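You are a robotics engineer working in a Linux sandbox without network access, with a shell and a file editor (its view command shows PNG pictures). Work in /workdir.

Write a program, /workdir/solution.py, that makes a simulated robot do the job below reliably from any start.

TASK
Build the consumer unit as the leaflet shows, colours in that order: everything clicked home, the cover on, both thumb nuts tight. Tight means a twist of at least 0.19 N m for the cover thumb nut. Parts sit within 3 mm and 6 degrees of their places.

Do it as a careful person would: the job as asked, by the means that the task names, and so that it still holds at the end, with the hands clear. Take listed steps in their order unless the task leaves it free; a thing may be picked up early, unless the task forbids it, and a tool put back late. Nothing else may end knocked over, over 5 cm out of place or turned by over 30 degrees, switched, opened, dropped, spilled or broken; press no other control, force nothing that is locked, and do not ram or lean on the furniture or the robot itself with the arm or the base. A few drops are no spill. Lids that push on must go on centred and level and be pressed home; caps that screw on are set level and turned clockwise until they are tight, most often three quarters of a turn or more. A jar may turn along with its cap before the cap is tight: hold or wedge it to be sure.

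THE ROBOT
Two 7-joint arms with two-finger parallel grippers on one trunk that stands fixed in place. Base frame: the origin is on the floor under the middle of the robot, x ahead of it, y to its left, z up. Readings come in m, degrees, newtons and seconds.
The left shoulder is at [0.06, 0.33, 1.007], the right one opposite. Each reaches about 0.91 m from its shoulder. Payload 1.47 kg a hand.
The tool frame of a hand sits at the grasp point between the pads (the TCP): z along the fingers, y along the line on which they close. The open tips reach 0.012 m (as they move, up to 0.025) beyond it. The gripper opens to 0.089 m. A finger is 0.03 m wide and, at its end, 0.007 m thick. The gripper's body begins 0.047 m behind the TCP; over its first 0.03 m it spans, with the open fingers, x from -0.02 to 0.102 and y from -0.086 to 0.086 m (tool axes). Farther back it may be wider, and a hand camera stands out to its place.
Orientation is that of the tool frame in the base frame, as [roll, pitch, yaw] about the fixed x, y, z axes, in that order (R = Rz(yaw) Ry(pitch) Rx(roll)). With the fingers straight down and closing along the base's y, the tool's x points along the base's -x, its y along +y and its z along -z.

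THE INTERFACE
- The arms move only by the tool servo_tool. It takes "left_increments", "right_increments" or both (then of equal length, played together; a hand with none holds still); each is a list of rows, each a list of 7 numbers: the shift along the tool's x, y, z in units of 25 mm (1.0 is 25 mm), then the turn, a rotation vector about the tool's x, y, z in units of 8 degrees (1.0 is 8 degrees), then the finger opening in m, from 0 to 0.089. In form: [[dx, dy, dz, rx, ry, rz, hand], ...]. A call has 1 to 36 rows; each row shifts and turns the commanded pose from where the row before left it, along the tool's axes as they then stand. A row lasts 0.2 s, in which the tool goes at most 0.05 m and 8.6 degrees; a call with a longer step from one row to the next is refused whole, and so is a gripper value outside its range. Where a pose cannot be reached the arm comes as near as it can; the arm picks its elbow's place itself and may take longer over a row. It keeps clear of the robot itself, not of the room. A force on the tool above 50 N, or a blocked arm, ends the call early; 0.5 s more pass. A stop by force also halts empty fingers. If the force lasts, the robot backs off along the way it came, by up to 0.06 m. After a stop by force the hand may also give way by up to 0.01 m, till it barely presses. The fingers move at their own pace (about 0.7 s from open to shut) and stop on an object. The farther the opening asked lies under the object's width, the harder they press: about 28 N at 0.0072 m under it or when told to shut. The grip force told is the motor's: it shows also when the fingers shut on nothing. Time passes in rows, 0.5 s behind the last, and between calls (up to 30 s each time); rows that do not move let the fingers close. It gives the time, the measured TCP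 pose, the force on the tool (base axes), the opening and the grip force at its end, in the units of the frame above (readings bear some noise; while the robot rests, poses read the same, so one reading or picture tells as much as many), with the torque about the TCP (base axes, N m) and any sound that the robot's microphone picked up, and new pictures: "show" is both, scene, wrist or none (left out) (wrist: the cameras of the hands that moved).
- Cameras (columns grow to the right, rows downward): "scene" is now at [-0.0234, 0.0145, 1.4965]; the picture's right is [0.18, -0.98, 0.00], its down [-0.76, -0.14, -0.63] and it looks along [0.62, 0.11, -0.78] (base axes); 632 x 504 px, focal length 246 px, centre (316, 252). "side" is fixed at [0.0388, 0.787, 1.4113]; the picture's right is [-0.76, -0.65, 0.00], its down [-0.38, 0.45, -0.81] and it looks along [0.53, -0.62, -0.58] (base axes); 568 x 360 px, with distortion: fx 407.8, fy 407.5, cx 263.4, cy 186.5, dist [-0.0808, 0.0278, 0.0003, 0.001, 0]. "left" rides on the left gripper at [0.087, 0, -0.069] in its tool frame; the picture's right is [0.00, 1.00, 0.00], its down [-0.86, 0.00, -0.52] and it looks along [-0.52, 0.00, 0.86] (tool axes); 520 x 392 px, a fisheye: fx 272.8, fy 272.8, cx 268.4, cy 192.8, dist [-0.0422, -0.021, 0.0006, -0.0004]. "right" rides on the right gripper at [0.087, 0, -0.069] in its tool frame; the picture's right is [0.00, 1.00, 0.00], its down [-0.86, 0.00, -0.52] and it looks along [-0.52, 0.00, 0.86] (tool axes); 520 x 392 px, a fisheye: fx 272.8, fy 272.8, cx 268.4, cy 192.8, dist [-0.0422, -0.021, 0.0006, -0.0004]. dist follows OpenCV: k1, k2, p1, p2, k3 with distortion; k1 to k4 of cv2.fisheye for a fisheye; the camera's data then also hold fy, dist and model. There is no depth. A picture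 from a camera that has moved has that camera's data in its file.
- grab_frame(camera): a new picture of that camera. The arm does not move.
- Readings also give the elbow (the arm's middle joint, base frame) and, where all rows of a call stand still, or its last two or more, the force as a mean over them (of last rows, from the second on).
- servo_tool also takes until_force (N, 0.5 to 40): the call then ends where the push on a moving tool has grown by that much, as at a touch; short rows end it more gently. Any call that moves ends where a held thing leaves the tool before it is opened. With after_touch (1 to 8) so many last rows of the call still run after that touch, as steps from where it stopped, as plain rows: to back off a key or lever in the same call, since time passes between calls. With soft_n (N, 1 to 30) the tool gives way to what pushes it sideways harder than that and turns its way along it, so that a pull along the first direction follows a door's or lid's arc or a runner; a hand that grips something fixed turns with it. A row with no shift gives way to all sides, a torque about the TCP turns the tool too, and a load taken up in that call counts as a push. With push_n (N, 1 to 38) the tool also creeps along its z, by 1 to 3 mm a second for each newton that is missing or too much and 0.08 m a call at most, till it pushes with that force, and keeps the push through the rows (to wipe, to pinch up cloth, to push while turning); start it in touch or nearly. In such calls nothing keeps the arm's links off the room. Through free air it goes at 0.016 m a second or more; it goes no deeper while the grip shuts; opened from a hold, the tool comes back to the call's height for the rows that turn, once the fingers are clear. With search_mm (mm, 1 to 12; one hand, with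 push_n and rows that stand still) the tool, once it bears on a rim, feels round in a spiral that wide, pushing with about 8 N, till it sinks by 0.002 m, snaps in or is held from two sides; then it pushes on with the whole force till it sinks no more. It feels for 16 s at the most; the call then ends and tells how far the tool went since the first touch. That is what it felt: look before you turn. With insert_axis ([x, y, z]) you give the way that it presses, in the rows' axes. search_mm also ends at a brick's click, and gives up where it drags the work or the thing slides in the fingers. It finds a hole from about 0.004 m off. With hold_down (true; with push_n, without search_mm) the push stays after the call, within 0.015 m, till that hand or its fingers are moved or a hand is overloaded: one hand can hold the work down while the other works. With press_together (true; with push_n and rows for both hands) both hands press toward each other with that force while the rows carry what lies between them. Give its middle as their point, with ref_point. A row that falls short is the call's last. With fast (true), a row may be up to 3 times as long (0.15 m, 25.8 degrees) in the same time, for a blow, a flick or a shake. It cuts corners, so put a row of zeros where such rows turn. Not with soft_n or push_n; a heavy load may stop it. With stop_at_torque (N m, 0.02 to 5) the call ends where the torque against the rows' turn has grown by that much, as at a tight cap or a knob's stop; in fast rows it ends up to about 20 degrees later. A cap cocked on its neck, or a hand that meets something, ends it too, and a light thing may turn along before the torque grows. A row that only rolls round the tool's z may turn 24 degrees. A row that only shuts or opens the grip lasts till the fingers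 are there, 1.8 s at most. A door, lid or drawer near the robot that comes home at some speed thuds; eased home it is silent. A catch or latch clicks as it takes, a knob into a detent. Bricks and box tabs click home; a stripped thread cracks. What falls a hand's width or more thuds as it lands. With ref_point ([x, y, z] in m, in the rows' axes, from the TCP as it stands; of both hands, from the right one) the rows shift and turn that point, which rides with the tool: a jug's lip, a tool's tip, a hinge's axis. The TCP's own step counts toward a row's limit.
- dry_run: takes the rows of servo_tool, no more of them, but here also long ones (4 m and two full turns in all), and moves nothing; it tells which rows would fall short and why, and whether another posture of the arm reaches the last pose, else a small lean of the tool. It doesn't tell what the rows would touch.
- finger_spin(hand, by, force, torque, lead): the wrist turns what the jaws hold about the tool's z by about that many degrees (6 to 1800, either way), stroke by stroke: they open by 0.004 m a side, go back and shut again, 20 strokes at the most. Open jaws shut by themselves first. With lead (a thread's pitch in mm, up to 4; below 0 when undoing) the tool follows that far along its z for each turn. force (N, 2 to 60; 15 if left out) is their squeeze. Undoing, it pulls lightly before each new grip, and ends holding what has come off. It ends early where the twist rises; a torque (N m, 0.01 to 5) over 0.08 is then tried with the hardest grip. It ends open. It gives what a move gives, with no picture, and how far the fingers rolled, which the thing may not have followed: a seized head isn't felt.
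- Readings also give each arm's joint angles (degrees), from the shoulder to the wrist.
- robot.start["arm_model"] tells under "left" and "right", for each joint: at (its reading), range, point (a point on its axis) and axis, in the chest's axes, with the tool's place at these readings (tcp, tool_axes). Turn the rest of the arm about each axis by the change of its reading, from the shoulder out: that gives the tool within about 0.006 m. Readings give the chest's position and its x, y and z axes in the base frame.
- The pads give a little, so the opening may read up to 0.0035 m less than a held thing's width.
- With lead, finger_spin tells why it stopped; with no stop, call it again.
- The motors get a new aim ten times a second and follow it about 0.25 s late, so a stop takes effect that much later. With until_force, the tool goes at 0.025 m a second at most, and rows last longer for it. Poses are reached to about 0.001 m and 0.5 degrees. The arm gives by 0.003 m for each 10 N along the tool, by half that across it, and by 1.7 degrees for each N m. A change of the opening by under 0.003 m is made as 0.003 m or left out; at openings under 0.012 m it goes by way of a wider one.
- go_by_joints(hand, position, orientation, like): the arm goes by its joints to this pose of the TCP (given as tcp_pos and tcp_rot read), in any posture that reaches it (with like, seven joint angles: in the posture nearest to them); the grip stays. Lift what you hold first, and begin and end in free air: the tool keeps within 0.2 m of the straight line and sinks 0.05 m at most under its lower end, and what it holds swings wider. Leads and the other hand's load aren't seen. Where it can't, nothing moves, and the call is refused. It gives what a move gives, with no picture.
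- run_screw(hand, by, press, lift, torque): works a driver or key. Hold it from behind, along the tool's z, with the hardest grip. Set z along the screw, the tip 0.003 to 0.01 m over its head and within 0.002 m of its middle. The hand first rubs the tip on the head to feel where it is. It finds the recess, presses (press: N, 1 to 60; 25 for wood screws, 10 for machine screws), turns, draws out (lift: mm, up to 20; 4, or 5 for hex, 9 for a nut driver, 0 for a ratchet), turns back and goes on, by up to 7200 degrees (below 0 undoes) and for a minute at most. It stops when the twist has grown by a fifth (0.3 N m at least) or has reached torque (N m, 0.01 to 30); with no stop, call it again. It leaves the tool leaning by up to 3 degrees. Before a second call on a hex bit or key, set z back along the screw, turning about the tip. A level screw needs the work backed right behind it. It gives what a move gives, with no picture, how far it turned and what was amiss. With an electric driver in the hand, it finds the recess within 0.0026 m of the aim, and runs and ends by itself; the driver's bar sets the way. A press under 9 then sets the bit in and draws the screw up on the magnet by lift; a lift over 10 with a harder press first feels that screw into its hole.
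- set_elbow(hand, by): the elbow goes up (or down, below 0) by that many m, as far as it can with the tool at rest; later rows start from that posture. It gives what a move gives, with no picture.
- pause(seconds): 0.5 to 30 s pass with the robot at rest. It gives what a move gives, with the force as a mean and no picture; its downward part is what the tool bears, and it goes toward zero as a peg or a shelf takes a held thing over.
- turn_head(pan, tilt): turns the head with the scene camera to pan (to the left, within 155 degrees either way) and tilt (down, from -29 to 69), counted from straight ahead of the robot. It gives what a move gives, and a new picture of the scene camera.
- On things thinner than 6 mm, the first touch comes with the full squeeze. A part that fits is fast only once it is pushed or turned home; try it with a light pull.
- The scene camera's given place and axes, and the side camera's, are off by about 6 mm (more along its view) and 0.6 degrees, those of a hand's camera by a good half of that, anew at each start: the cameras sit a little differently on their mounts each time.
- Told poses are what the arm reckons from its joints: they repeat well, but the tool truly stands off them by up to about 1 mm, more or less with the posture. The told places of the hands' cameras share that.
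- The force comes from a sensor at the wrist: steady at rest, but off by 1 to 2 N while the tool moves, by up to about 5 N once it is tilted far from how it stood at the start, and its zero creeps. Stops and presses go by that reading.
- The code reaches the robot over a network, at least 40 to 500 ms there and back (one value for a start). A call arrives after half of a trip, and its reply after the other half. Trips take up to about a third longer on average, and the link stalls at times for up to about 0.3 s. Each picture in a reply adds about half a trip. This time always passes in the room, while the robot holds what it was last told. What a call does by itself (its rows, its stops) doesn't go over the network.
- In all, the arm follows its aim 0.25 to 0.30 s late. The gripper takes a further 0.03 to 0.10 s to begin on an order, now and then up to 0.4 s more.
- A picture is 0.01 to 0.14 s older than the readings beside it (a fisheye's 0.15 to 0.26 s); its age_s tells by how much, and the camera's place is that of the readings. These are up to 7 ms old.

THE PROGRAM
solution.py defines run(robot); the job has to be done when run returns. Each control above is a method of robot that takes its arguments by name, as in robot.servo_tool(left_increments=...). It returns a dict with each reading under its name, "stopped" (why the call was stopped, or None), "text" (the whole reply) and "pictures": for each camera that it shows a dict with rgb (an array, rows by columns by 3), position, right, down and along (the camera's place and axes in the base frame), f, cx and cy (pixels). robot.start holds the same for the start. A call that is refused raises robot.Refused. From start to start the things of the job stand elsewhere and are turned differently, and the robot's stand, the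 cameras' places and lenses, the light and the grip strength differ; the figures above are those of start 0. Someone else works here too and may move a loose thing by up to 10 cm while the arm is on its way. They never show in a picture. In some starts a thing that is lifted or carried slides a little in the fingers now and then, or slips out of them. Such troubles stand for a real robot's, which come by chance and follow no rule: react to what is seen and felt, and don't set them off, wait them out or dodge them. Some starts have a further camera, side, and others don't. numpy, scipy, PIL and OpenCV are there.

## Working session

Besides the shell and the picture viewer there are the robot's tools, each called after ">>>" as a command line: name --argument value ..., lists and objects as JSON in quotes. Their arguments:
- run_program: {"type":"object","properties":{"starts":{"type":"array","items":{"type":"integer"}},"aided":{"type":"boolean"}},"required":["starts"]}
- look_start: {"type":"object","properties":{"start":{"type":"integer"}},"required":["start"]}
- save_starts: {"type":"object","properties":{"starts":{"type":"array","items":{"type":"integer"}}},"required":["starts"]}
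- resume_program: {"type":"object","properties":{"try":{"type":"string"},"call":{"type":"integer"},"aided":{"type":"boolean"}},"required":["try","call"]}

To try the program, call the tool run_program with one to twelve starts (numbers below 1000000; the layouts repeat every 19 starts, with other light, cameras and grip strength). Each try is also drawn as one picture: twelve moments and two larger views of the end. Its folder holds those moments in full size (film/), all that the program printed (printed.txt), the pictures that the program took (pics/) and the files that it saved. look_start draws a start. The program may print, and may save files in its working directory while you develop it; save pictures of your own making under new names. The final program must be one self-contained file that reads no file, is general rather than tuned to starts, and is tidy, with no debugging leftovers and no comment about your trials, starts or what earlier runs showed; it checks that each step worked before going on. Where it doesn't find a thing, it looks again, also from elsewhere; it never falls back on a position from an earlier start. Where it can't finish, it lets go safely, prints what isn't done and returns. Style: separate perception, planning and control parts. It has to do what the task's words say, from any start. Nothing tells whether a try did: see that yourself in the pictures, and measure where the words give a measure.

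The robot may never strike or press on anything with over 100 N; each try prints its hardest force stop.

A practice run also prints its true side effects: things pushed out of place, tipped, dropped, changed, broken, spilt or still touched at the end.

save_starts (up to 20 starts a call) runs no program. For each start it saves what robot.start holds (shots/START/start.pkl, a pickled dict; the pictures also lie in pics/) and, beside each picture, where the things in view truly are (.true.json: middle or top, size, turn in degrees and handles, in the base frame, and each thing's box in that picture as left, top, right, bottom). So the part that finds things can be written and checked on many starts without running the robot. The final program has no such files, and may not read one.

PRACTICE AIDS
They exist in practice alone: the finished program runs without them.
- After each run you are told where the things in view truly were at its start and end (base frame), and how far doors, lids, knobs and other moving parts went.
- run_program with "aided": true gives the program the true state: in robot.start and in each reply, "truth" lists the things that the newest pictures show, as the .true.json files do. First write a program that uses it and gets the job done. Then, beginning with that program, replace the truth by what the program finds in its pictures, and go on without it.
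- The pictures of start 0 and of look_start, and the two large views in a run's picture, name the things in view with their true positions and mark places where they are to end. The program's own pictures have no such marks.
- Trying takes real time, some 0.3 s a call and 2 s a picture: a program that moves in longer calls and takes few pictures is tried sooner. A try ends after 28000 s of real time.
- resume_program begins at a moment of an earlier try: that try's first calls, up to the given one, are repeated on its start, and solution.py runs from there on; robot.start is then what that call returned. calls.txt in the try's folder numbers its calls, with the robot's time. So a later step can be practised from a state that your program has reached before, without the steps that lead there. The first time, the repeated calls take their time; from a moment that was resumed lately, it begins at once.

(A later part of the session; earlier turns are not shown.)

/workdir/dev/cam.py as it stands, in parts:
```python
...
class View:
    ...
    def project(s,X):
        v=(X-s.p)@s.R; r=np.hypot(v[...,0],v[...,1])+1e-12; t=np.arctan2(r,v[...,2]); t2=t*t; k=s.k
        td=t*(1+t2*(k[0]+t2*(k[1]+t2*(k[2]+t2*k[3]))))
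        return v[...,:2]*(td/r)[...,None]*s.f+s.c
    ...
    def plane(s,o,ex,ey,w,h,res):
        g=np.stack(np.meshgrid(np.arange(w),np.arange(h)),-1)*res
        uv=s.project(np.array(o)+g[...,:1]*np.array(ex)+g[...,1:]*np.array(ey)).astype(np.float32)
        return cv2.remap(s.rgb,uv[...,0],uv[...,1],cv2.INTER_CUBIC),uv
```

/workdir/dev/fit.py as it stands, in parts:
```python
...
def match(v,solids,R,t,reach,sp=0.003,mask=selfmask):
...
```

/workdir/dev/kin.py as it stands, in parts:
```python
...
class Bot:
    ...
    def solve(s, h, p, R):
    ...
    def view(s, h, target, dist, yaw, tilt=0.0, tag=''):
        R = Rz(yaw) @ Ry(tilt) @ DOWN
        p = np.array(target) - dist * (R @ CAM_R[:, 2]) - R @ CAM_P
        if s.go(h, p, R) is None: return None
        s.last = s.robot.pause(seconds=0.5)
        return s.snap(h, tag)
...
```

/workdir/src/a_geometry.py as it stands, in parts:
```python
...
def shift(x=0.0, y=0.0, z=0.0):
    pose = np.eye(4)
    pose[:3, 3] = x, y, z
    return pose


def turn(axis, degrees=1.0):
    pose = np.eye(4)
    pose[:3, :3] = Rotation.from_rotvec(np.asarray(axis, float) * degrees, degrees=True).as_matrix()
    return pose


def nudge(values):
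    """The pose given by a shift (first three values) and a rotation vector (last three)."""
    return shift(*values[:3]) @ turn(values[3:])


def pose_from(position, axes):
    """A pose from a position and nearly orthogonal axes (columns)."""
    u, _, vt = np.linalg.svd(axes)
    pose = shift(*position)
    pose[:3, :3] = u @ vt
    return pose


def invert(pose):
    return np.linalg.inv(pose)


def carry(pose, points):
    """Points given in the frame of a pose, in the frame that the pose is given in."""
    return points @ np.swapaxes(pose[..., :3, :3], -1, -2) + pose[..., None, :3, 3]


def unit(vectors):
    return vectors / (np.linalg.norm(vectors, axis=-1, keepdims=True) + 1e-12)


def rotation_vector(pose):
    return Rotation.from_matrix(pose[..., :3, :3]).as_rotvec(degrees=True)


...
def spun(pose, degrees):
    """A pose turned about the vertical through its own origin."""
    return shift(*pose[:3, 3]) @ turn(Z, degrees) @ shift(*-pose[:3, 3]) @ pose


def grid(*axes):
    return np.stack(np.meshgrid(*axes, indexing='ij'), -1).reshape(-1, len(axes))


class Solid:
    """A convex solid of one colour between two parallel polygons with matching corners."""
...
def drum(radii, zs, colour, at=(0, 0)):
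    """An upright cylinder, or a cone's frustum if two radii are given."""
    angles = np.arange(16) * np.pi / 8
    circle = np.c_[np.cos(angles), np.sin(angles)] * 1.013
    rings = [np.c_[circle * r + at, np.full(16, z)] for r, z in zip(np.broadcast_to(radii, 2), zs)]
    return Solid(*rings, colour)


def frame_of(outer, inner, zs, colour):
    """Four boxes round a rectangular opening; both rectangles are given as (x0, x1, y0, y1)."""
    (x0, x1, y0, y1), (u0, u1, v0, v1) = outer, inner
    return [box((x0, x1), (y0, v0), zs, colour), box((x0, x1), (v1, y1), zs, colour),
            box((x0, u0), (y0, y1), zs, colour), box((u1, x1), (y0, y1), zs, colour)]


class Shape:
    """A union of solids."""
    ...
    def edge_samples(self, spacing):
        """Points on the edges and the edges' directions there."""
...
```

```bash
cd /workdir && cat > src/b_parts.py <<'E'

# ======================================================================================================
# Part models. Each has its origin in the middle of its underside. Seen from the robot, the fitted unit
# has x to the right and y away.
# ======================================================================================================

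TABLE, WHITE, GREY, DARK, BLACK, RED, ORANGE, BRASS, YELLOW, LIME, GREEN, BLUE, PURPLE, COPPER = range(14)

WAY_PITCH, RAIL_Y, FLOOR_Z, MODULE_Z, COVER_Z, COVER_TOP = 18.0, -12.0, 7.6, 14.5, 26.4, 68.6
SHOULDER_Z, NOSE_Z, NOSE_Y = 49.5, 67.5, 22.4
GROMMET_HOLES = (-30.0, -75.0), (40.0, -75.0)
NEUTRAL_SEAT, EARTH_SEAT = (-78.0, 62.0), (28.0, 62.0)
STUDS = (-120.0, -72.0), (120.0, 72.0)
STUD_TOP = 78.5


def base_shape():
    solids = [box(145, 95, (0, FLOOR_Z), WHITE), *frame_of((-145, 145, -95, 95), (-142, 142, -92, 92), (0, 26), WHITE),
              box(117.3, (-29.5, 5.5), (FLOOR_Z, 18.5), GREY), box(115, (-20.8, -11.2), (18.5, 19), COPPER)]
    for side in (-1, 1):
        solids += [box(sorted((117.3 * side, 123.8 * side)), (-32, 8), (FLOOR_Z, 31), GREY),
                   box(sorted((145 * side, 163 * side)), 13, (0, 3), GREY)]
    for x, y in (NEUTRAL_SEAT, EARTH_SEAT):
        solids += frame_of((x - 43, x + 43, y - 10.4, y + 10.4), (x - 40.2, x + 40.2, y - 7.5, y + 7.5),
                           (FLOOR_Z, 13), WHITE)
    for stud in STUDS:
        solids += [drum(6, (FLOOR_Z, 65.5), WHITE, stud), drum(2, (65.5, STUD_TOP), BRASS, stud)]
    return Shape(solids + [drum(9.6, (FLOOR_Z, FLOOR_Z + 0.1), BLACK, hole) for hole in GROMMET_HOLES])


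def cover_shape():
    outline = (-145, 145, -95, 95)
    return Shape(frame_of(outline, (-117.3, 117.3, -34.7, 11.2), (39, 42), WHITE)
                 + frame_of(outline, (-142, 142, -92, 92), (0, 42), WHITE)
                 + [drum(3, (42, 42.1), BLACK, stud) for stud in STUDS])


def module_shape(width, colour, toggle):
    half = width / 2
    solids = [box(half, 41, (5.5, SHOULDER_Z), WHITE), box(half, (17.7, 41), (0, SHOULDER_Z), WHITE),
              box(half, (-41, -17.7), (0, SHOULDER_Z), WHITE), box(half - 0.3, NOSE_Y, (SHOULDER_Z, NOSE_Z), colour),
              box(half - 1.5, (8, 20), (NOSE_Z, NOSE_Z + 0.1), WHITE)]
    return Shape(solids + [box(half - 3, (-14.5, -7.5), (NOSE_Z, 77), BLACK)] * toggle)


def bar_shape(colour):
    return Shape([box(40, 7, (0, 14), colour), box(37, 4.5, (14, 22.5), BRASS)])


def grommet_shape():
    return Shape([drum(9.3, (0, 7), BLACK), drum(13.4, (7, 15.5), BLACK), drum((13.4, 7), (15.5, 22), BLACK)])


def nut_shape():
    return Shape([drum(11.8, (0, 14), BRASS), drum(2.4, (14, 14.1), BLACK)])


def blank_shape():
    return Shape([box(8.5, 22.2, (0, 8), GREY), box(8.6, 25.7, (8, 10), GREY), box(6.75, 13.5, (10, 19.8), GREY)])

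E
cat > /tmp/t1.py <<'E'
import sys; sys.path.insert(0,'dev')
from cam import *
import json,glob
# rectified tops of upright modules, lugs
ML=np.array([4.02,-0.36,1.75,-1.56,-7.86,3.09])*1e-3; MR=np.array([0.32,4.11,-3.84,-6.85,3.5,-3.16])*1e-3
S=pickle.load(open('runs/006_start0/shots.pkl','rb'))
def rect(v,c,yaw,z,W=60,H=100,s=5):
    ex=np.array([np.cos(np.radians(yaw)),np.sin(np.radians(yaw)),0]); ey=np.array([-ex[1],ex[0],0])
    o=np.array([c[0],c[1],z])-ex*W/2e3+ey*H/2e3
    im=v.plane(o,ex,-ey,W*s,H*s,1e-3/s)[0].copy()
    for k in range(-40,41,10): cv2.line(im,(0,int((H/2-k)*s)),(14 if k else 30,int((H/2-k)*s)),(255,0,255),1)
    for k in range(-20,21,10): cv2.line(im,(int((W/2+k)*s),0),(int((W/2+k)*s),14 if k else 30),(255,0,255),1)
    return im[:,:,::-1]
def best(S,c,z,M=None):
    V=[View(d,(ML if d['hand']=='left' else MR) if M else np.zeros(6)) for d in S if d['hand'] in('left','right')]; X=np.array([*c,z])
    ok=[v for v in V if 20<v.project(X)[1]<225 and abs(v.project(X)[0]-268)<200]
    return min(ok,key=lambda v:np.linalg.norm(v.p-X)+2*np.linalg.norm((v.p-X)[:2]))
ims=[rect(best(S,(.535,-.146),.8075,1),(.535,-.146),-89,.8075)]
for s,c,y in ((3,(.817,.009),-12),(10,(.73,-.251),-83)):
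    T=pickle.load(open(f'data/s{s}.pkl','rb')); ims.append(rect(best(T,c,.8075),c,y,.8075))
import re
cur=None
for l in open('/tmp/all.txt'):
    if l.startswith('=='): cur=int(l.split()[-1]); continue
    if ('surge' in l or 'leakage' in l or 'bar' in l) and re.search(r'\] -?[\d.]+ 0 \[',l):
        print(cur,l.strip()); c=eval(re.search(r'\[.*?\]',l).group(0)); y=float(re.search(r'\] (-?[\d.]+) 0',l).group(1))
        T=pickle.load(open(f'data/s{cur}.pkl','rb')); z=.8075 if 'bar' not in l else .76; ims.append(rect(best(T,c[:2],z),c[:2],y+(90 if 'bar' in l else 0),z))
B0=np.array([0.69535,0.13561])
for sg in(1,-1):
    c=B0+[0,sg*.155]; ims.append(rect(best(S,c,.743,1),c,-89.87,.743))
while len(ims)%5: ims.append(0*ims[0])
cv2.imwrite('v/a.png',np.vstack([np.hstack(ims[k:k+5]) for k in range(0,len(ims),5)]))
E
python /tmp/t1.py
```

```text
4 surge module [0.533, -0.171, 0.774] [0.018, 0.082, 0.068] 15.0 0 [0.74, 0.808]
17 neutral bar [0.509, 0.069, 0.752] [0.08, 0.014, 0.024] -88.0 0 [0.74, 0.764]
```

View /workdir/v/a.png

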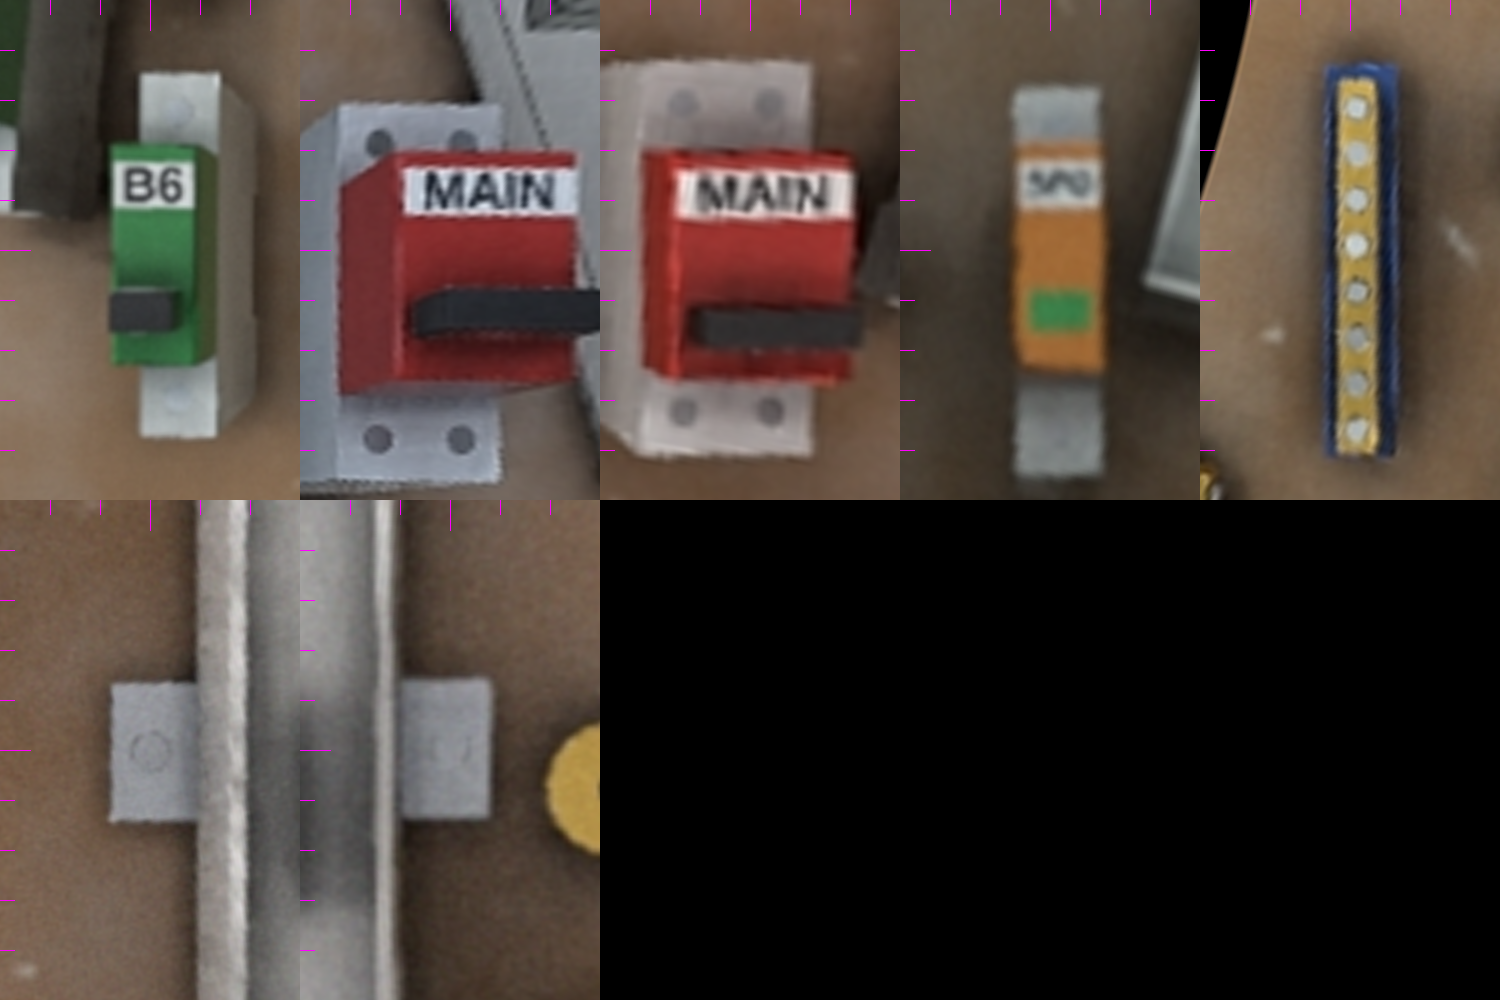

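```bash
cd /workdir && ls src && python - <<'E'
import re
p='src/b_parts.py'; s=open(p).read()
s=s.replace("163 * side)), 13, (0, 3)","163 * side)), 14, (0, 3)")
s=s.replace("""              box(half - 1.5, (8, 20), (NOSE_Z, NOSE_Z + 0.1), WHITE)]
    return Shape(solids + [box(half - 3, (-14.5, -7.5), (NOSE_Z, 77), BLACK)] * toggle)""","""              box(half - 1.3, (8.3, 18.3), (NOSE_Z, NOSE_Z + 0.1), WHITE)]
    if toggle:
        return Shape(solids + [box(half - 2.8, (-14.5, -7.5), (NOSE_Z, 77), BLACK)])
    return Shape(solids + [box(6, (-14.5, -7.5), (NOSE_Z, NOSE_Z + 0.1), GREEN)])""")
open(p,'w').write(s)
E
cat > /tmp/t2.py <<'E'
import sys; sys.path.insert(0,'dev')
from cam import *
# pixel colours at hand-picked model points, using truth poses, nearest views (uncalibrated)
import re
np.set_printoptions(precision=2,suppress=True,linewidth=200)
ims=[]
for s in (0,3,7,13):
    S=pickle.load(open(f'data/s{s}.pkl','rb'))
    ims.append(np.hstack([S[k]['rgb'][:250,:,::-1] for k in (1,2,10,9)]))
cv2.imwrite('v/a.png',np.vstack(ims))
E
python /tmp/t2.py; python - <<'E'
import cv2,numpy as np
ims=[cv2.imread(f'/workdir/shots/{s}/pics/'+[f for f in __import__('os').listdir(f'/workdir/shots/{s}/pics') if 'scene' in f and f.endswith('png')][0])[:330,60:600] for s in (0,3,7,13,10,16)]
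cv2.imwrite('/workdir/v/b.png',np.vstack([np.hstack(ims[:3]),np.hstack(ims[3:])]))
E
```

```text
a_geometry.py
b_parts.py
```

View /workdir/v/a.png

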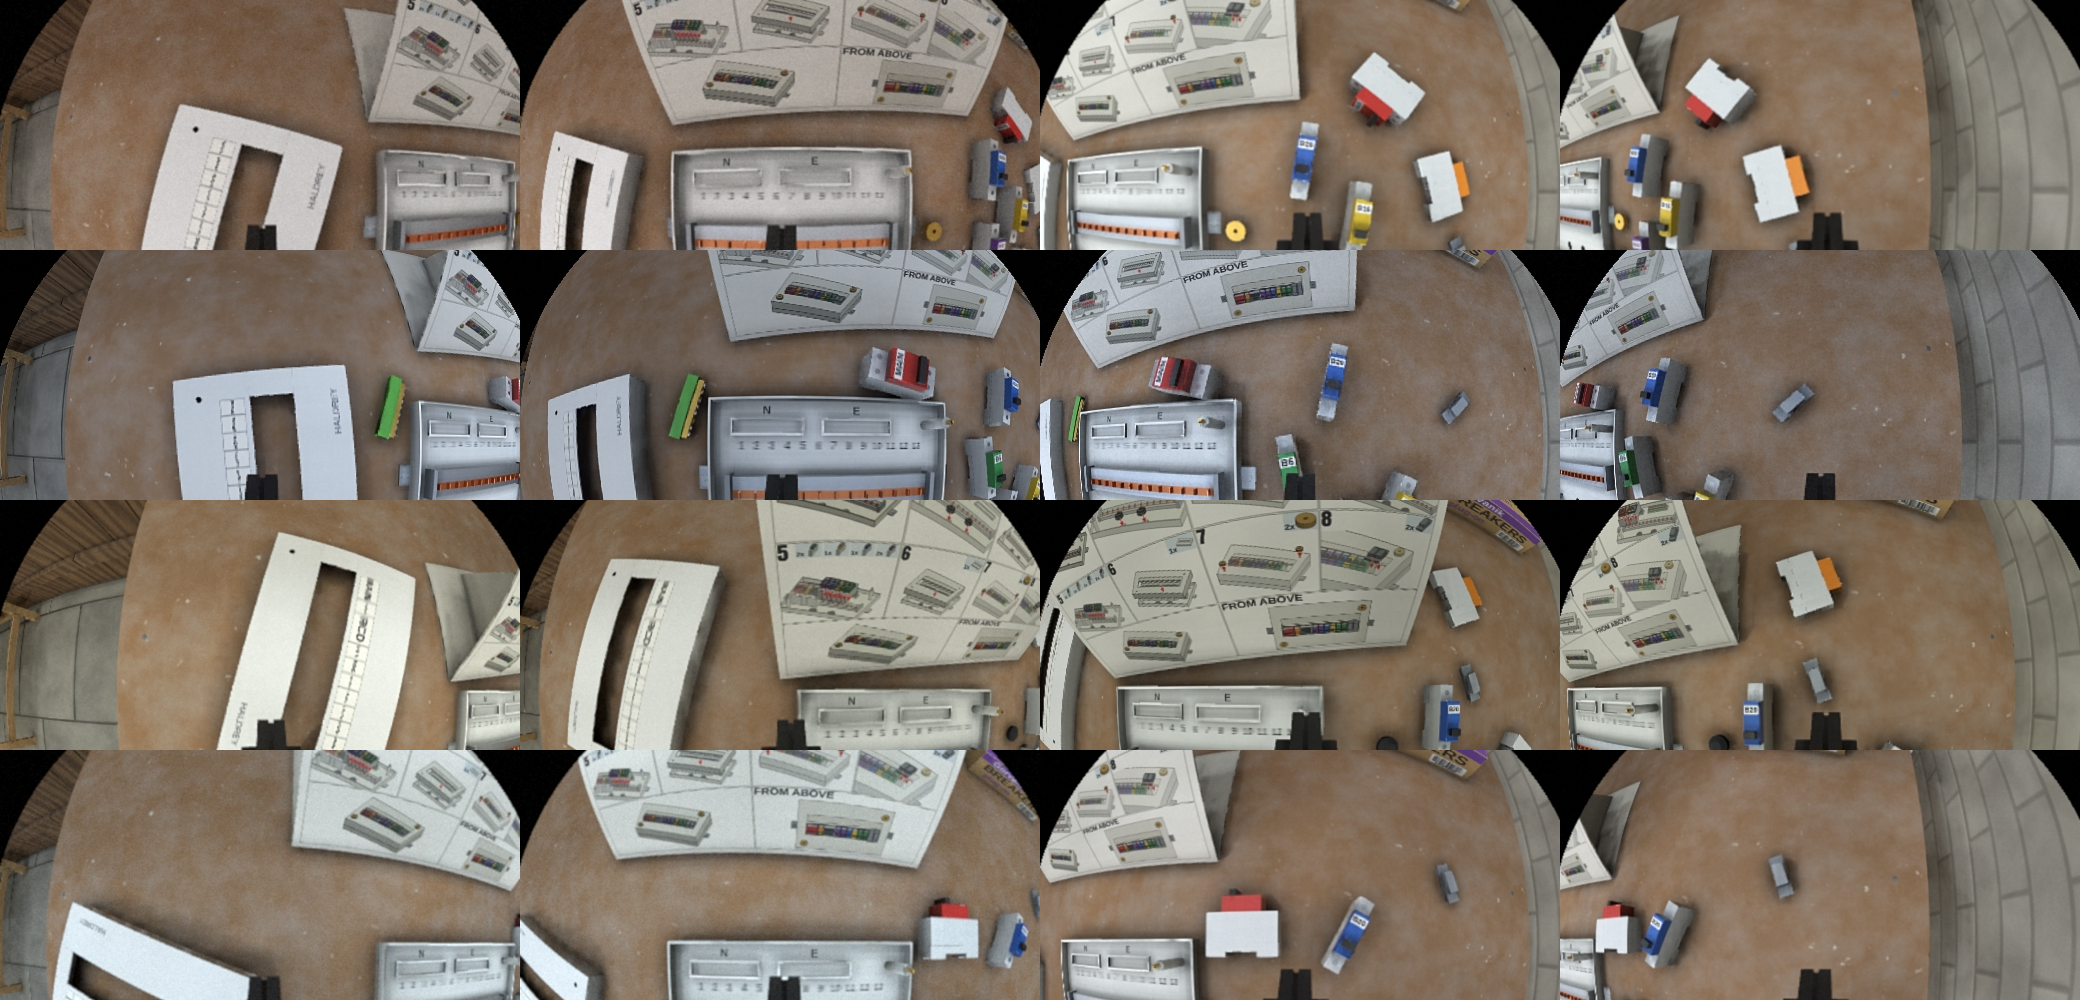

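View /workdir/v/b.png

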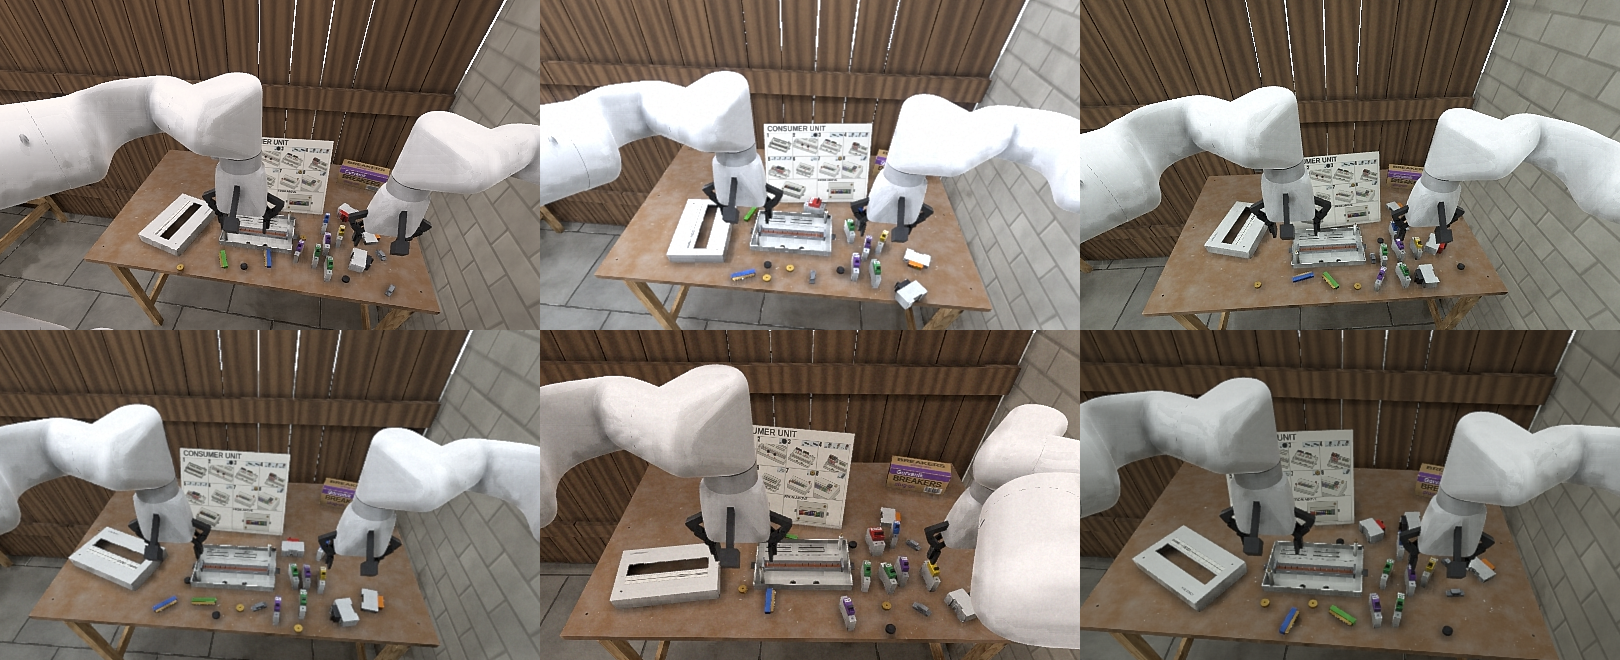

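```bash
cd /workdir && cat >> src/b_parts.py <<'E'

def leaflet_shape():
    """The leaflet's stand, a tent on a floor flap, with the origin in the middle of its front edge."""
    ends = [[(x, 0, 0), (x, 165, 0), (x, 82, 290)] for x in (-172, 172)]
    return Shape([Solid(*ends, WHITE)])


def finger_reach(opening):
    """How far the fingertips reach beyond the grasp point; the fingers swing on 55 mm links."""
    return np.sqrt(55 ** 2 - (opening / 2 - 8) ** 2) - 29.1


@lru_cache(maxsize=64)
def finger_shape(opening, margin=0.0):
    """Both fingers with their links, in the tool frame."""
    tip, half, solids = finger_reach(opening), opening / 2, []
    for side in (-1, 1):
        def across(inner, outer):
            return sorted((side * (inner - margin), side * (outer + margin)))
        solids += [box(15 + margin, across(half, half + 7), (tip - 14 - margin, tip + margin), BLACK),
                   box(16 + margin, across(half, half + 12.5), (tip - 42, tip - 14 + margin), BLACK)]
        rings = [[(x * (17 + margin), y, z) for x, y in zip((-1, 1, 1, -1), np.repeat(across(half, half + out), 2))]
                 for z, out in ((tip - 53, 49), (tip - 36, 16))]
        solids += [Solid(*rings, BLACK), box(17 + margin, across(min(half, 20), half + 49), (-70, tip - 53), BLACK)]
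    return Shape(solids)


@dataclass(eq=False)
class Kind:
    """What is known of a sort of part beforehand."""
    name: str
    shape: Shape
    colour: int             # the colour that gives it away
    rests: tuple = ()       # its poses at rest on a table at the origin; the first is upright
    symmetry: int = 360     # the turn about its own z that leaves it the same; 0 if it is round


@dataclass(eq=False)
class Thing:
    """A part, or the leaflet, and where it is believed to be."""
    kind: Kind
    pose: np.ndarray = None
    fitted: bool = False

    def cast(self, origin, rays):
        local = invert(self.pose)
        return self.kind.shape.cast(local[:3, :3] @ origin + local[:3, 3], rays @ local[:3, :3].T)

    @property
    def centre(self):
        return carry(self.pose, self.kind.shape.centre)[0]


def resting(shape, *tilts):
    """Poses of a shape on a table at the origin: upright, and tilted in each of the given ways."""
    poses = []
    for tilt in (np.eye(4), *tilts):
        centre = carry(tilt, shape.centre)[0]
        poses.append(shift(-centre[0], -centre[1], -carry(tilt, shape.corners)[:, 2].min()) @ tilt)
    return tuple(poses)


def module_kind(name, width, colour, toggle=True):
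    shape = module_shape(width, colour, toggle)
    return Kind(name, shape, colour, resting(shape, turn(Y, 90), turn(Y, -90)))


def bar_kind(name, colour):
    shape = bar_shape(colour)
    return Kind(name, shape, colour, resting(shape, turn(X, 90)), 180)


BASE = Kind('base', base_shape(), COPPER, (np.eye(4),))
LEAFLET = Kind('leaflet', leaflet_shape(), WHITE, (np.eye(4),))
COVER = Kind('cover', cover_shape(), WHITE, (np.eye(4),))
MAIN_SWITCH = module_kind('main switch', 35.3, RED)
SURGE = module_kind('surge module', 17.6, ORANGE, toggle=False)
EARTH_LEAKAGE = module_kind('earth leakage module', 35.3, DARK)
PURPLE_BREAKER = module_kind('purple breaker', 17.6, PURPLE)
BLUE_BREAKER = module_kind('blue breaker', 17.6, BLUE)
YELLOW_BREAKER = module_kind('yellow breaker', 17.6, YELLOW)
GREEN_BREAKER = module_kind('green breaker', 17.6, GREEN)
NEUTRAL_BAR = bar_kind('neutral bar', BLUE)
EARTH_BAR = bar_kind('earth bar', LIME)
GROMMET = Kind('cable grommet', grommet_shape(), BLACK, (np.eye(4),), 0)
NUT = Kind('thumb nut', nut_shape(), BRASS, (np.eye(4),), 0)
BLANK = Kind('blanking plate', blank_shape(), GREY, (np.eye(4),), 180)

E
cat > src/c_vision.py <<'E'

# ======================================================================================================
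# Perception: pictures, colours, and fitting models to them
# ======================================================================================================

# For each colour: log(red / green), log(blue / green), their spread along and across that direction,
# and the range of its brightness as a share of white.
PALETTE = np.array([
    [0.22, -0.19, 0.13, 0.05, 0.15, 0.75],    # table
    [0.00, 0.00, 0.05, 0.04, 0.50, 1.40],     # white
    [-0.04, 0.07, 0.05, 0.04, 0.35, 0.80],    # grey
    [-0.03, 0.06, 0.08, 0.06, 0.12, 0.42],    # dark
    [0.00, 0.02, 0.09, 0.08, 0.00, 0.28],     # black
    [1.00, -0.05, 0.25, 0.12, 0.25, 1.20],    # red
    [0.45, -0.80, 0.18, 0.10, 0.55, 1.40],    # orange
    [0.18, -0.75, 0.20, 0.07, 0.40, 1.40],    # brass
    [0.12, -1.10, 0.25, 0.08, 0.40, 1.40],    # yellow
    [-0.50, -0.80, 0.20, 0.12, 0.35, 1.20],   # lime
    [-0.70, -0.50, 0.20, 0.12, 0.25, 1.00],   # green
    [-0.55, 0.55, 0.20, 0.12, 0.30, 1.20],    # blue
    [0.45, 0.75, 0.20, 0.12, 0.30, 1.20],     # purple
    [0.50, -0.50, 0.18, 0.10, 0.55, 1.30],    # copper
], np.float32)


def colour_features(rgb):
    """Chroma and brightness of white-balanced pixels."""
    logs = np.log(rgb + 0.06)
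    return logs[..., 0] - logs[..., 1], logs[..., 2] - logs[..., 1], rgb.max(-1)


def likeness(features, colour):
    """How well pixels go with a colour (one, or one for each pixel), from 0 to 1."""
    red, blue, brightness = features
    mid_red, mid_blue, along, across, low, high = np.moveaxis(PALETTE[colour], -1, 0)
    hue = np.arctan2(mid_blue, mid_red)
    red, blue = red - mid_red, blue - mid_blue
    misfit = (((red * np.cos(hue) + blue * np.sin(hue)) / along) ** 2
              + ((blue * np.cos(hue) - red * np.sin(hue)) / across) ** 2
              + ((brightness - np.clip(brightness, low, high)) / 0.05) ** 2)
    return 1 / (1 + (misfit / 5) ** 2)


def white_of(rgb):
    """The mean of a picture's brightest neutral pixels that are not burnt out."""
    pixels = rgb[::3, ::3].reshape(-1, 3).astype(np.float32)
    pixels = pixels[pixels.max(1) < 250]
    darkest = pixels.min(1)
    low, high = np.percentile(darkest, [95, 99])
    return pixels[(darkest >= low) & (darkest <= high)].mean(0)


def sample(image, pixels):
    """An image's values at pixel positions of any array shape."""
    flat = np.nan_to_num(pixels.reshape(-1, 2)).astype(np.float32)
    padded = np.resize(flat, (-(-len(flat) // 1024), 1024, 2)) if len(flat) else np.zeros((1, 1, 2), np.float32)
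    values = cv2.remap(image, padded, None, cv2.INTER_LINEAR)
    return values.reshape(-1, *image.shape[2:])[:len(flat)].reshape(pixels.shape[:-1] + image.shape[2:])


class Camera:
    """A hand's fisheye camera: its lens, the error of its mount and its colour cast."""

    def __init__(self, pictures):
        first = pictures[0]
        self.focus, self.middle = np.array([first['f'], first['fy']]), np.array([first['cx'], first['cy']])
        angles = np.linspace(0, 1.3, 1301)
        self.lens = angles, angles * (1 + sum(k * angles ** (2 * i + 2) for i, k in enumerate(first['dist'])))
        self.mount = np.eye(4)
        cast = np.median([white / white.mean() for white in (white_of(p['rgb']) for p in pictures)], 0)
        self.cast = cast.astype(np.float32)
        rows, columns = np.indices(first['rgb'].shape[:2])
        self.field = ((np.hypot(columns - self.middle[0], rows - self.middle[1]) < 252)
                      & (rows > 2) & (rows < 335) & (columns > 2) & (columns < columns.max() - 2))

    def pixels(self, points):
        radius = np.hypot(points[..., 0], points[..., 1]) + 1e-9
        scale = np.interp(np.arctan2(radius, points[..., 2]), *self.lens, right=9) / radius
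        return points[..., :2] * scale[..., None] * self.focus + self.middle

    def rays(self, pixels):
        flat = (pixels - self.middle) / self.focus
        radius = np.hypot(flat[..., 0], flat[..., 1]) + 1e-9
        angle = np.interp(radius, *self.lens[::-1])
        return np.concatenate([flat * (np.sin(angle) / radius)[..., None], np.cos(angle)[..., None]], -1)


class View:
    """One picture of a hand's camera, with the hand's pose and opening when it was taken."""

    def __init__(self, camera, picture, tool, opening):
        self.camera, self.tool = camera, tool
        axes = np.array([picture['right'], picture['down'], picture['along']]).T
        self.told = pose_from(np.array(picture['position']) * 1000, axes)
        rgb = cv2.GaussianBlur(picture['rgb'].astype(np.float32), (0, 0), 0.6) / camera.cast
        darkest = rgb.min(-1)[camera.field]
        red, blue, _ = colour_features(rgb[camera.field] / 200)
        brown = rgb[camera.field][(red > 0.1) & (blue < -0.08), 1]
        table_white = 1.9 * np.median(brown) if len(brown) > 5000 else 0
        self.rgb = rgb / np.float32(max(np.percentile(darkest, 97), table_white))
        self.clear = self.clear_of_fingers(round(opening))

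    def clear_of_fingers(self, opening):
        """The mask of the pixels that show the room."""
        eye = invert(self.tool) @ self.pose
        height, width = self.camera.field.shape
        pixels = grid(np.arange(0, height, 2.0), np.arange(0, width, 2.0))[:, ::-1] + 0.5
        depth = finger_shape(opening, 1.5).cast(eye[:3, 3], self.camera.rays(pixels) @ eye[:3, :3].T)[0]
        free = np.isinf(depth).reshape(-(-height // 2), -1).repeat(2, 0).repeat(2, 1)[:height, :width]
        return (free & self.camera.field).astype(np.float32)

    @property
    def pose(self):
        return self.told @ self.camera.mount

    @property
    def eye(self):
        return self.pose[:3, 3]

    def pixels(self, points):
        pose = self.pose
        return self.camera.pixels((points - pose[:3, 3]) @ pose[:3, :3])

    def rays(self, pixels):
        return self.camera.rays(pixels) @ self.pose[:3, :3].T

    def shows(self, pixels):
        return sample(self.clear, pixels) > 0.99

    def features(self, pixels):
        return colour_features(sample(self.rgb, pixels))

    def render(self, things, pixels):
        """Distance, colour, normal and index of the thing that each pixel should show; -1 for the table."""
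        rays, eye = self.rays(pixels), self.eye
        depth, colour = np.full(len(rays), np.inf), np.full(len(rays), TABLE)
        normal, owner = np.zeros((len(rays), 3)), np.full(len(rays), -1)
        for index, thing in enumerate(things):
            distance, seen, facing = thing.cast(eye, rays)
            first = distance < depth
            depth[first], colour[first], normal[first], owner[first] = distance[first], seen[first], facing[first], index
        return depth, colour, normal, owner


class Contour:
    """The edges of a thing that a view should show, with the colours expected on their two sides."""

    def __init__(self, view, thing, others):
        self.view = view
        points, directions = thing.kind.shape.edge_samples(max(1.5, thing.kind.shape.radius / 35))
        self.points, self.directions = points, directions
        pixels, normals, stretch = self.project(thing.pose)
        usable = view.shows(pixels + 2 * normals) & view.shows(pixels - 2 * normals) & (stretch > 0.3)
        points, directions, pixels, normals = (a[usable] for a in (points, directions, pixels, normals))
        sides = np.concatenate([pixels - 0.35 * normals, pixels + 0.35 * normals])
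        depth, colour, facing, owner = (a.reshape(2, len(points), *a.shape[1:])
                                        for a in view.render([thing, *others], sides))
        distance = np.linalg.norm(carry(thing.pose, points) - view.eye, axis=1)
        touching = (owner == 0) & (np.abs(depth - distance) < 2)
        in_front = (depth < distance - 2).any(0)
        creased = (colour[0] != colour[1]) | ((facing[0] * facing[1]).sum(1) < 0.7) | ~touching.all(0)
        keep = touching.any(0) & ~in_front & creased
        self.points, self.directions, self.colours = points[keep], directions[keep], colour[:, keep]
        wide = np.concatenate([pixels[keep] - 1.8 * normals[keep], pixels[keep] + 1.8 * normals[keep]])
        broad = (view.render([thing, *others], wide)[1].reshape(2, -1) == self.colours).all(0)
        self.contrasting = broad & (np.abs(np.diff(PALETTE[self.colours][..., [0, 1, 5]], axis=0))[0].max(1) > 0.2)

    def project(self, pose):
        """Pixels of the edge points, the edges' normals there, and how little the edges are foreshortened."""
        world = carry(pose, self.points)
        pixels = self.view.pixels(world)
        step = self.view.pixels(world + 0.1 * self.directions @ pose[:3, :3].T) - pixels
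        scale = 10 * np.linalg.norm(world - self.view.eye, axis=1) / self.view.camera.focus[0]
        return pixels, unit(step)[:, ::-1] * [-1, 1], np.linalg.norm(step, axis=1) * scale

    def by_colour(self, pixels, normals, reach):
        """Offsets along the normals at which the expected change of colour is seen, and its strength."""
        steps = np.arange(-reach - 2, reach + 2.01, 0.5)
        line = pixels[:, None] + steps[:, None] * normals[:, None]
        features = self.view.features(line)
        lead = likeness(features, self.colours[0][:, None]) - likeness(features, self.colours[1][:, None])
        total = np.cumsum(np.pad(lead * self.view.shows(line), ((0, 0), (1, 0))), 1)
        change = ((total[:, 4:-5] - total[:, :-9]) - (total[:, 9:] - total[:, 5:-4])) / 8
        best = (change * (1 - 0.3 * (steps[4:-4] / reach) ** 2)).argmax(1)
        return steps[4:-4][best], np.maximum(change[np.arange(len(best)), best], 0) * self.contrasting

    def by_gradient(self, pixels, normals, reach):
        """Offsets along the normals at which the picture has an edge, and its strength."""
        steps = np.arange(-reach - 1, reach + 1.01, 0.5)
        line = pixels[:, None] + steps[:, None] * normals[:, None]
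        along = normals[:, None, ::-1] * [1, -1]
        profile = sum(sample(self.view.rgb, line + k * along) for k in (-1, 0, 1)) / 3
        slope = np.linalg.norm(profile[:, 2:] - profile[:, :-2], axis=2)
        before, middle, after = slope[:, :-2], slope[:, 1:-1], slope[:, 2:]
        peaks = ((middle >= before) & (middle > after)) * middle * np.exp(-(steps[2:-2] / reach) ** 2)
        rows, best = np.arange(len(pixels)), peaks.argmax(1)
        low, top, high = before[rows, best], middle[rows, best], after[rows, best]
        offsets = steps[2:-2][best] + np.clip(0.25 * (low - high) / (low - 2 * top + high - 1e-9), -0.5, 0.5)
        return offsets, np.clip((top - 0.025) / 0.12, 0, 1) * (peaks[rows, best] > 0)

    def support(self, pose):
        """For each edge point between unlike colours, whether the picture shows that edge there."""
        pixels, normals, _ = self.project(pose)
        return (self.by_colour(pixels, normals, 1.5)[1] > 0.2)[self.contrasting]


COARSE = ((Contour.by_colour, 10), (Contour.by_colour, 6), (Contour.by_colour, 4))
FINE = ((Contour.by_colour, 3), (Contour.by_gradient, 2), (Contour.by_gradient, 1.5))


def fit(thing, views, others, apply, spread, stages):
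    """Adjusts some values till the thing's edges lie on those of the pictures, and returns the contours.

    apply(values) moves the thing (or the cameras); spread tells how far from zero each value may well be.
    """
    values, stiffness = np.zeros(len(spread)), 1 / np.square(spread)
    for number, (measure, reach) in enumerate(stages):
        apply(values)
        if number % 2 == 0:
            contours = [c for c in (Contour(view, thing, others) for view in views) if len(c.points)]
        if not contours:
            return []
        projected = [contour.project(thing.pose)[:2] for contour in contours]
        offsets, weights = map(np.concatenate, zip(*(measure(c, *p, reach) for c, p in zip(contours, projected))))
        pixels, normals = map(np.concatenate, zip(*projected))

        def travel(trial):
            apply(trial)
            moved = np.concatenate([c.view.pixels(carry(thing.pose, c.points)) for c in contours])
            return ((moved - pixels) * normals).sum(1)

        slopes = np.stack([travel(values + 0.01 * step) / 0.01 for step in np.eye(len(values))], 1)
        change = np.zeros(len(values))
        for tolerance in (1.0, 0.5, 0.3, 0.25):
            robust = weights / (1 + ((offsets - slopes @ change) / (tolerance * reach)) ** 2)
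            change = np.linalg.solve((slopes.T * robust) @ slopes + np.diag(stiffness),
                                     (slopes.T * robust) @ offsets - stiffness * values)
        values = values + change
    apply(values)
    return contours


def support(contours, pose):
    """The share of a thing's expected edges that the pictures show, and their number."""
    seen = np.concatenate([contour.support(pose) for contour in contours] + [np.zeros(0, bool)])
    return seen.sum() / max(len(seen), 1), len(seen)


def fit_standing(thing, views, others, stages=COARSE + FINE):
    """Fits a thing's place and turn at its present height; returns its support."""
    start, middle = thing.pose, thing.centre

    def apply(values):
        thing.pose = shift(*middle) @ shift(*values[:2]) @ turn(Z, values[2]) @ shift(*-middle) @ start

    contours = fit(thing, views, others, apply, [10, 10, 10 if thing.kind.symmetry else 1e-3], stages)
    return support(contours, thing.pose)

E
cat > dev/lib.py <<'E'
import sys, glob, pickle, time, re, os
_src = ''.join(open(f).read() for f in sorted(glob.glob('/workdir/src/*.py')))
open('/tmp/built.py', 'w').write(_src)
exec(compile(_src, '/tmp/built.py', 'exec'))
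np.set_printoptions(precision=2, suppress=True, linewidth=200)
def load(s, path=None):
    S = pickle.load(open(path or f'/workdir/data/s{s}.pkl', 'rb'))
    cams = {h: Camera([d for d in S if d['hand'] == h]) for h in ('left', 'right') if any(d['hand'] == h for d in S)}
    V = []
    for d in S:
        if d['hand'] not in cams: continue
        v = View(cams[d['hand']], d, pose_from(d['tcp'][0] * 1000, d['tcp'][1]), max(0, d['gap'] * 1000)); v.raw = d['rgb']; v.hand = d['hand']; v.tag = d['tag']; V.append(v)
    return cams, V
def truth(s):
    out = []; cur = None
    for l in open('/tmp/all.txt'):
        if l.startswith('=='): cur = int(l.split()[-1]); continue
        if cur == s % 19:
            m = re.match(r'\s*(.*?) (\[.*?\]) (\[.*?\]) (\S+) (\S+)', l)
            out.append((m[1], np.array(eval(m[2])) * 1000, float(m[4]), float(m[5])))
    return out
def overlay(v, things, sc=2, fingers=True):
    raw = v.raw if hasattr(v, 'raw') else np.clip(v.rgb * 220, 0, 255).astype(np.uint8)
    im = cv2.resize(raw[:, :, ::-1], None, fx=sc, fy=sc, interpolation=cv2.INTER_CUBIC).copy()
    if fingers:
        cs, _ = cv2.findContours(cv2.resize(v.clear, None, fx=sc, fy=sc).astype(np.uint8), cv2.RETR_LIST, cv2.CHAIN_APPROX_NONE); cv2.drawContours(im, cs, -1, (0, 255, 255), 1)
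    for t in things:
        c = Contour(v, t, [o for o in things if o is not t])
        if not len(c.points): continue
        for u, k in zip((c.project(t.pose)[0] + 0.5) * sc - 0.5, c.contrasting):
            cv2.circle(im, (int(u[0] * 16), int(u[1] * 16)), 10, (255, 0, 255) if k else (255, 255, 0), -1, cv2.LINE_AA, 4)
    return im
def sheet(ims, cols, fn):
    H = max(i.shape[0] for i in ims); W = max(i.shape[1] for i in ims)
    m = np.zeros((H * -(-len(ims) // cols), W * min(cols, len(ims)), 3), np.uint8)
    for j, i in enumerate(ims): m[j // cols * H:j // cols * H + i.shape[0], j % cols * W:j % cols * W + i.shape[1]] = i
    cv2.imwrite(fn, m)
E
cp /tmp/all.txt data/all.txt; sed -i 's#/tmp/all.txt#/workdir/data/all.txt#' dev/lib.py
cat > /tmp/t3.py <<'E'
exec(open('dev/lib.py').read())
t=time.time(); cams,V=load(0); print(time.time()-t)
b=Thing(BASE,shift(700,130,740)@turn(Z,-88))
for h in cams:
    W=[v for v in V if v.hand==h and v.shows(v.pixels(b.centre[None]+[[0,60,0],[0,-60,0]])).any()]
    start=b.pose
    def apply(x):
        cams[h].mount=nudge(x[:6]); b.pose=shift(*x[6:9])@spun(start,x[9])
    t=time.time(); c=fit(b,W,[],apply,[4,4,4,.5,.5,.5,20,20,3,5],COARSE+COARSE+FINE+FINE); print(h,len(W),time.time()-t,support(c,b.pose),b.pose[:3,3],rotation_vector(b.pose),cams[h].mount[:3,3],np.radians(rotation_vector(cams[h].mount))*1e3)
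sheet([overlay(V[k],[b],1.7) for k in (2,4,6,13)],2,'v/a.png')
E
python /tmp/t3.py
```

```text
0.5951714515686035
left 8 0.7339003086090088 (np.float64(0.8273987496602337), 3679) [695.43 135.55 740.7 ] [  0.     0.   -89.97] [4.47 0.54 0.62] [-0.66 -9.33  4.38]
right 5 0.4639601707458496 (np.float64(0.7730962504831852), 2587) [694.63 134.07 741.31] [ -0.    -0.   -90.01] [ 0.02  4.9  -6.05] [-6.17  4.5  -3.04]
```

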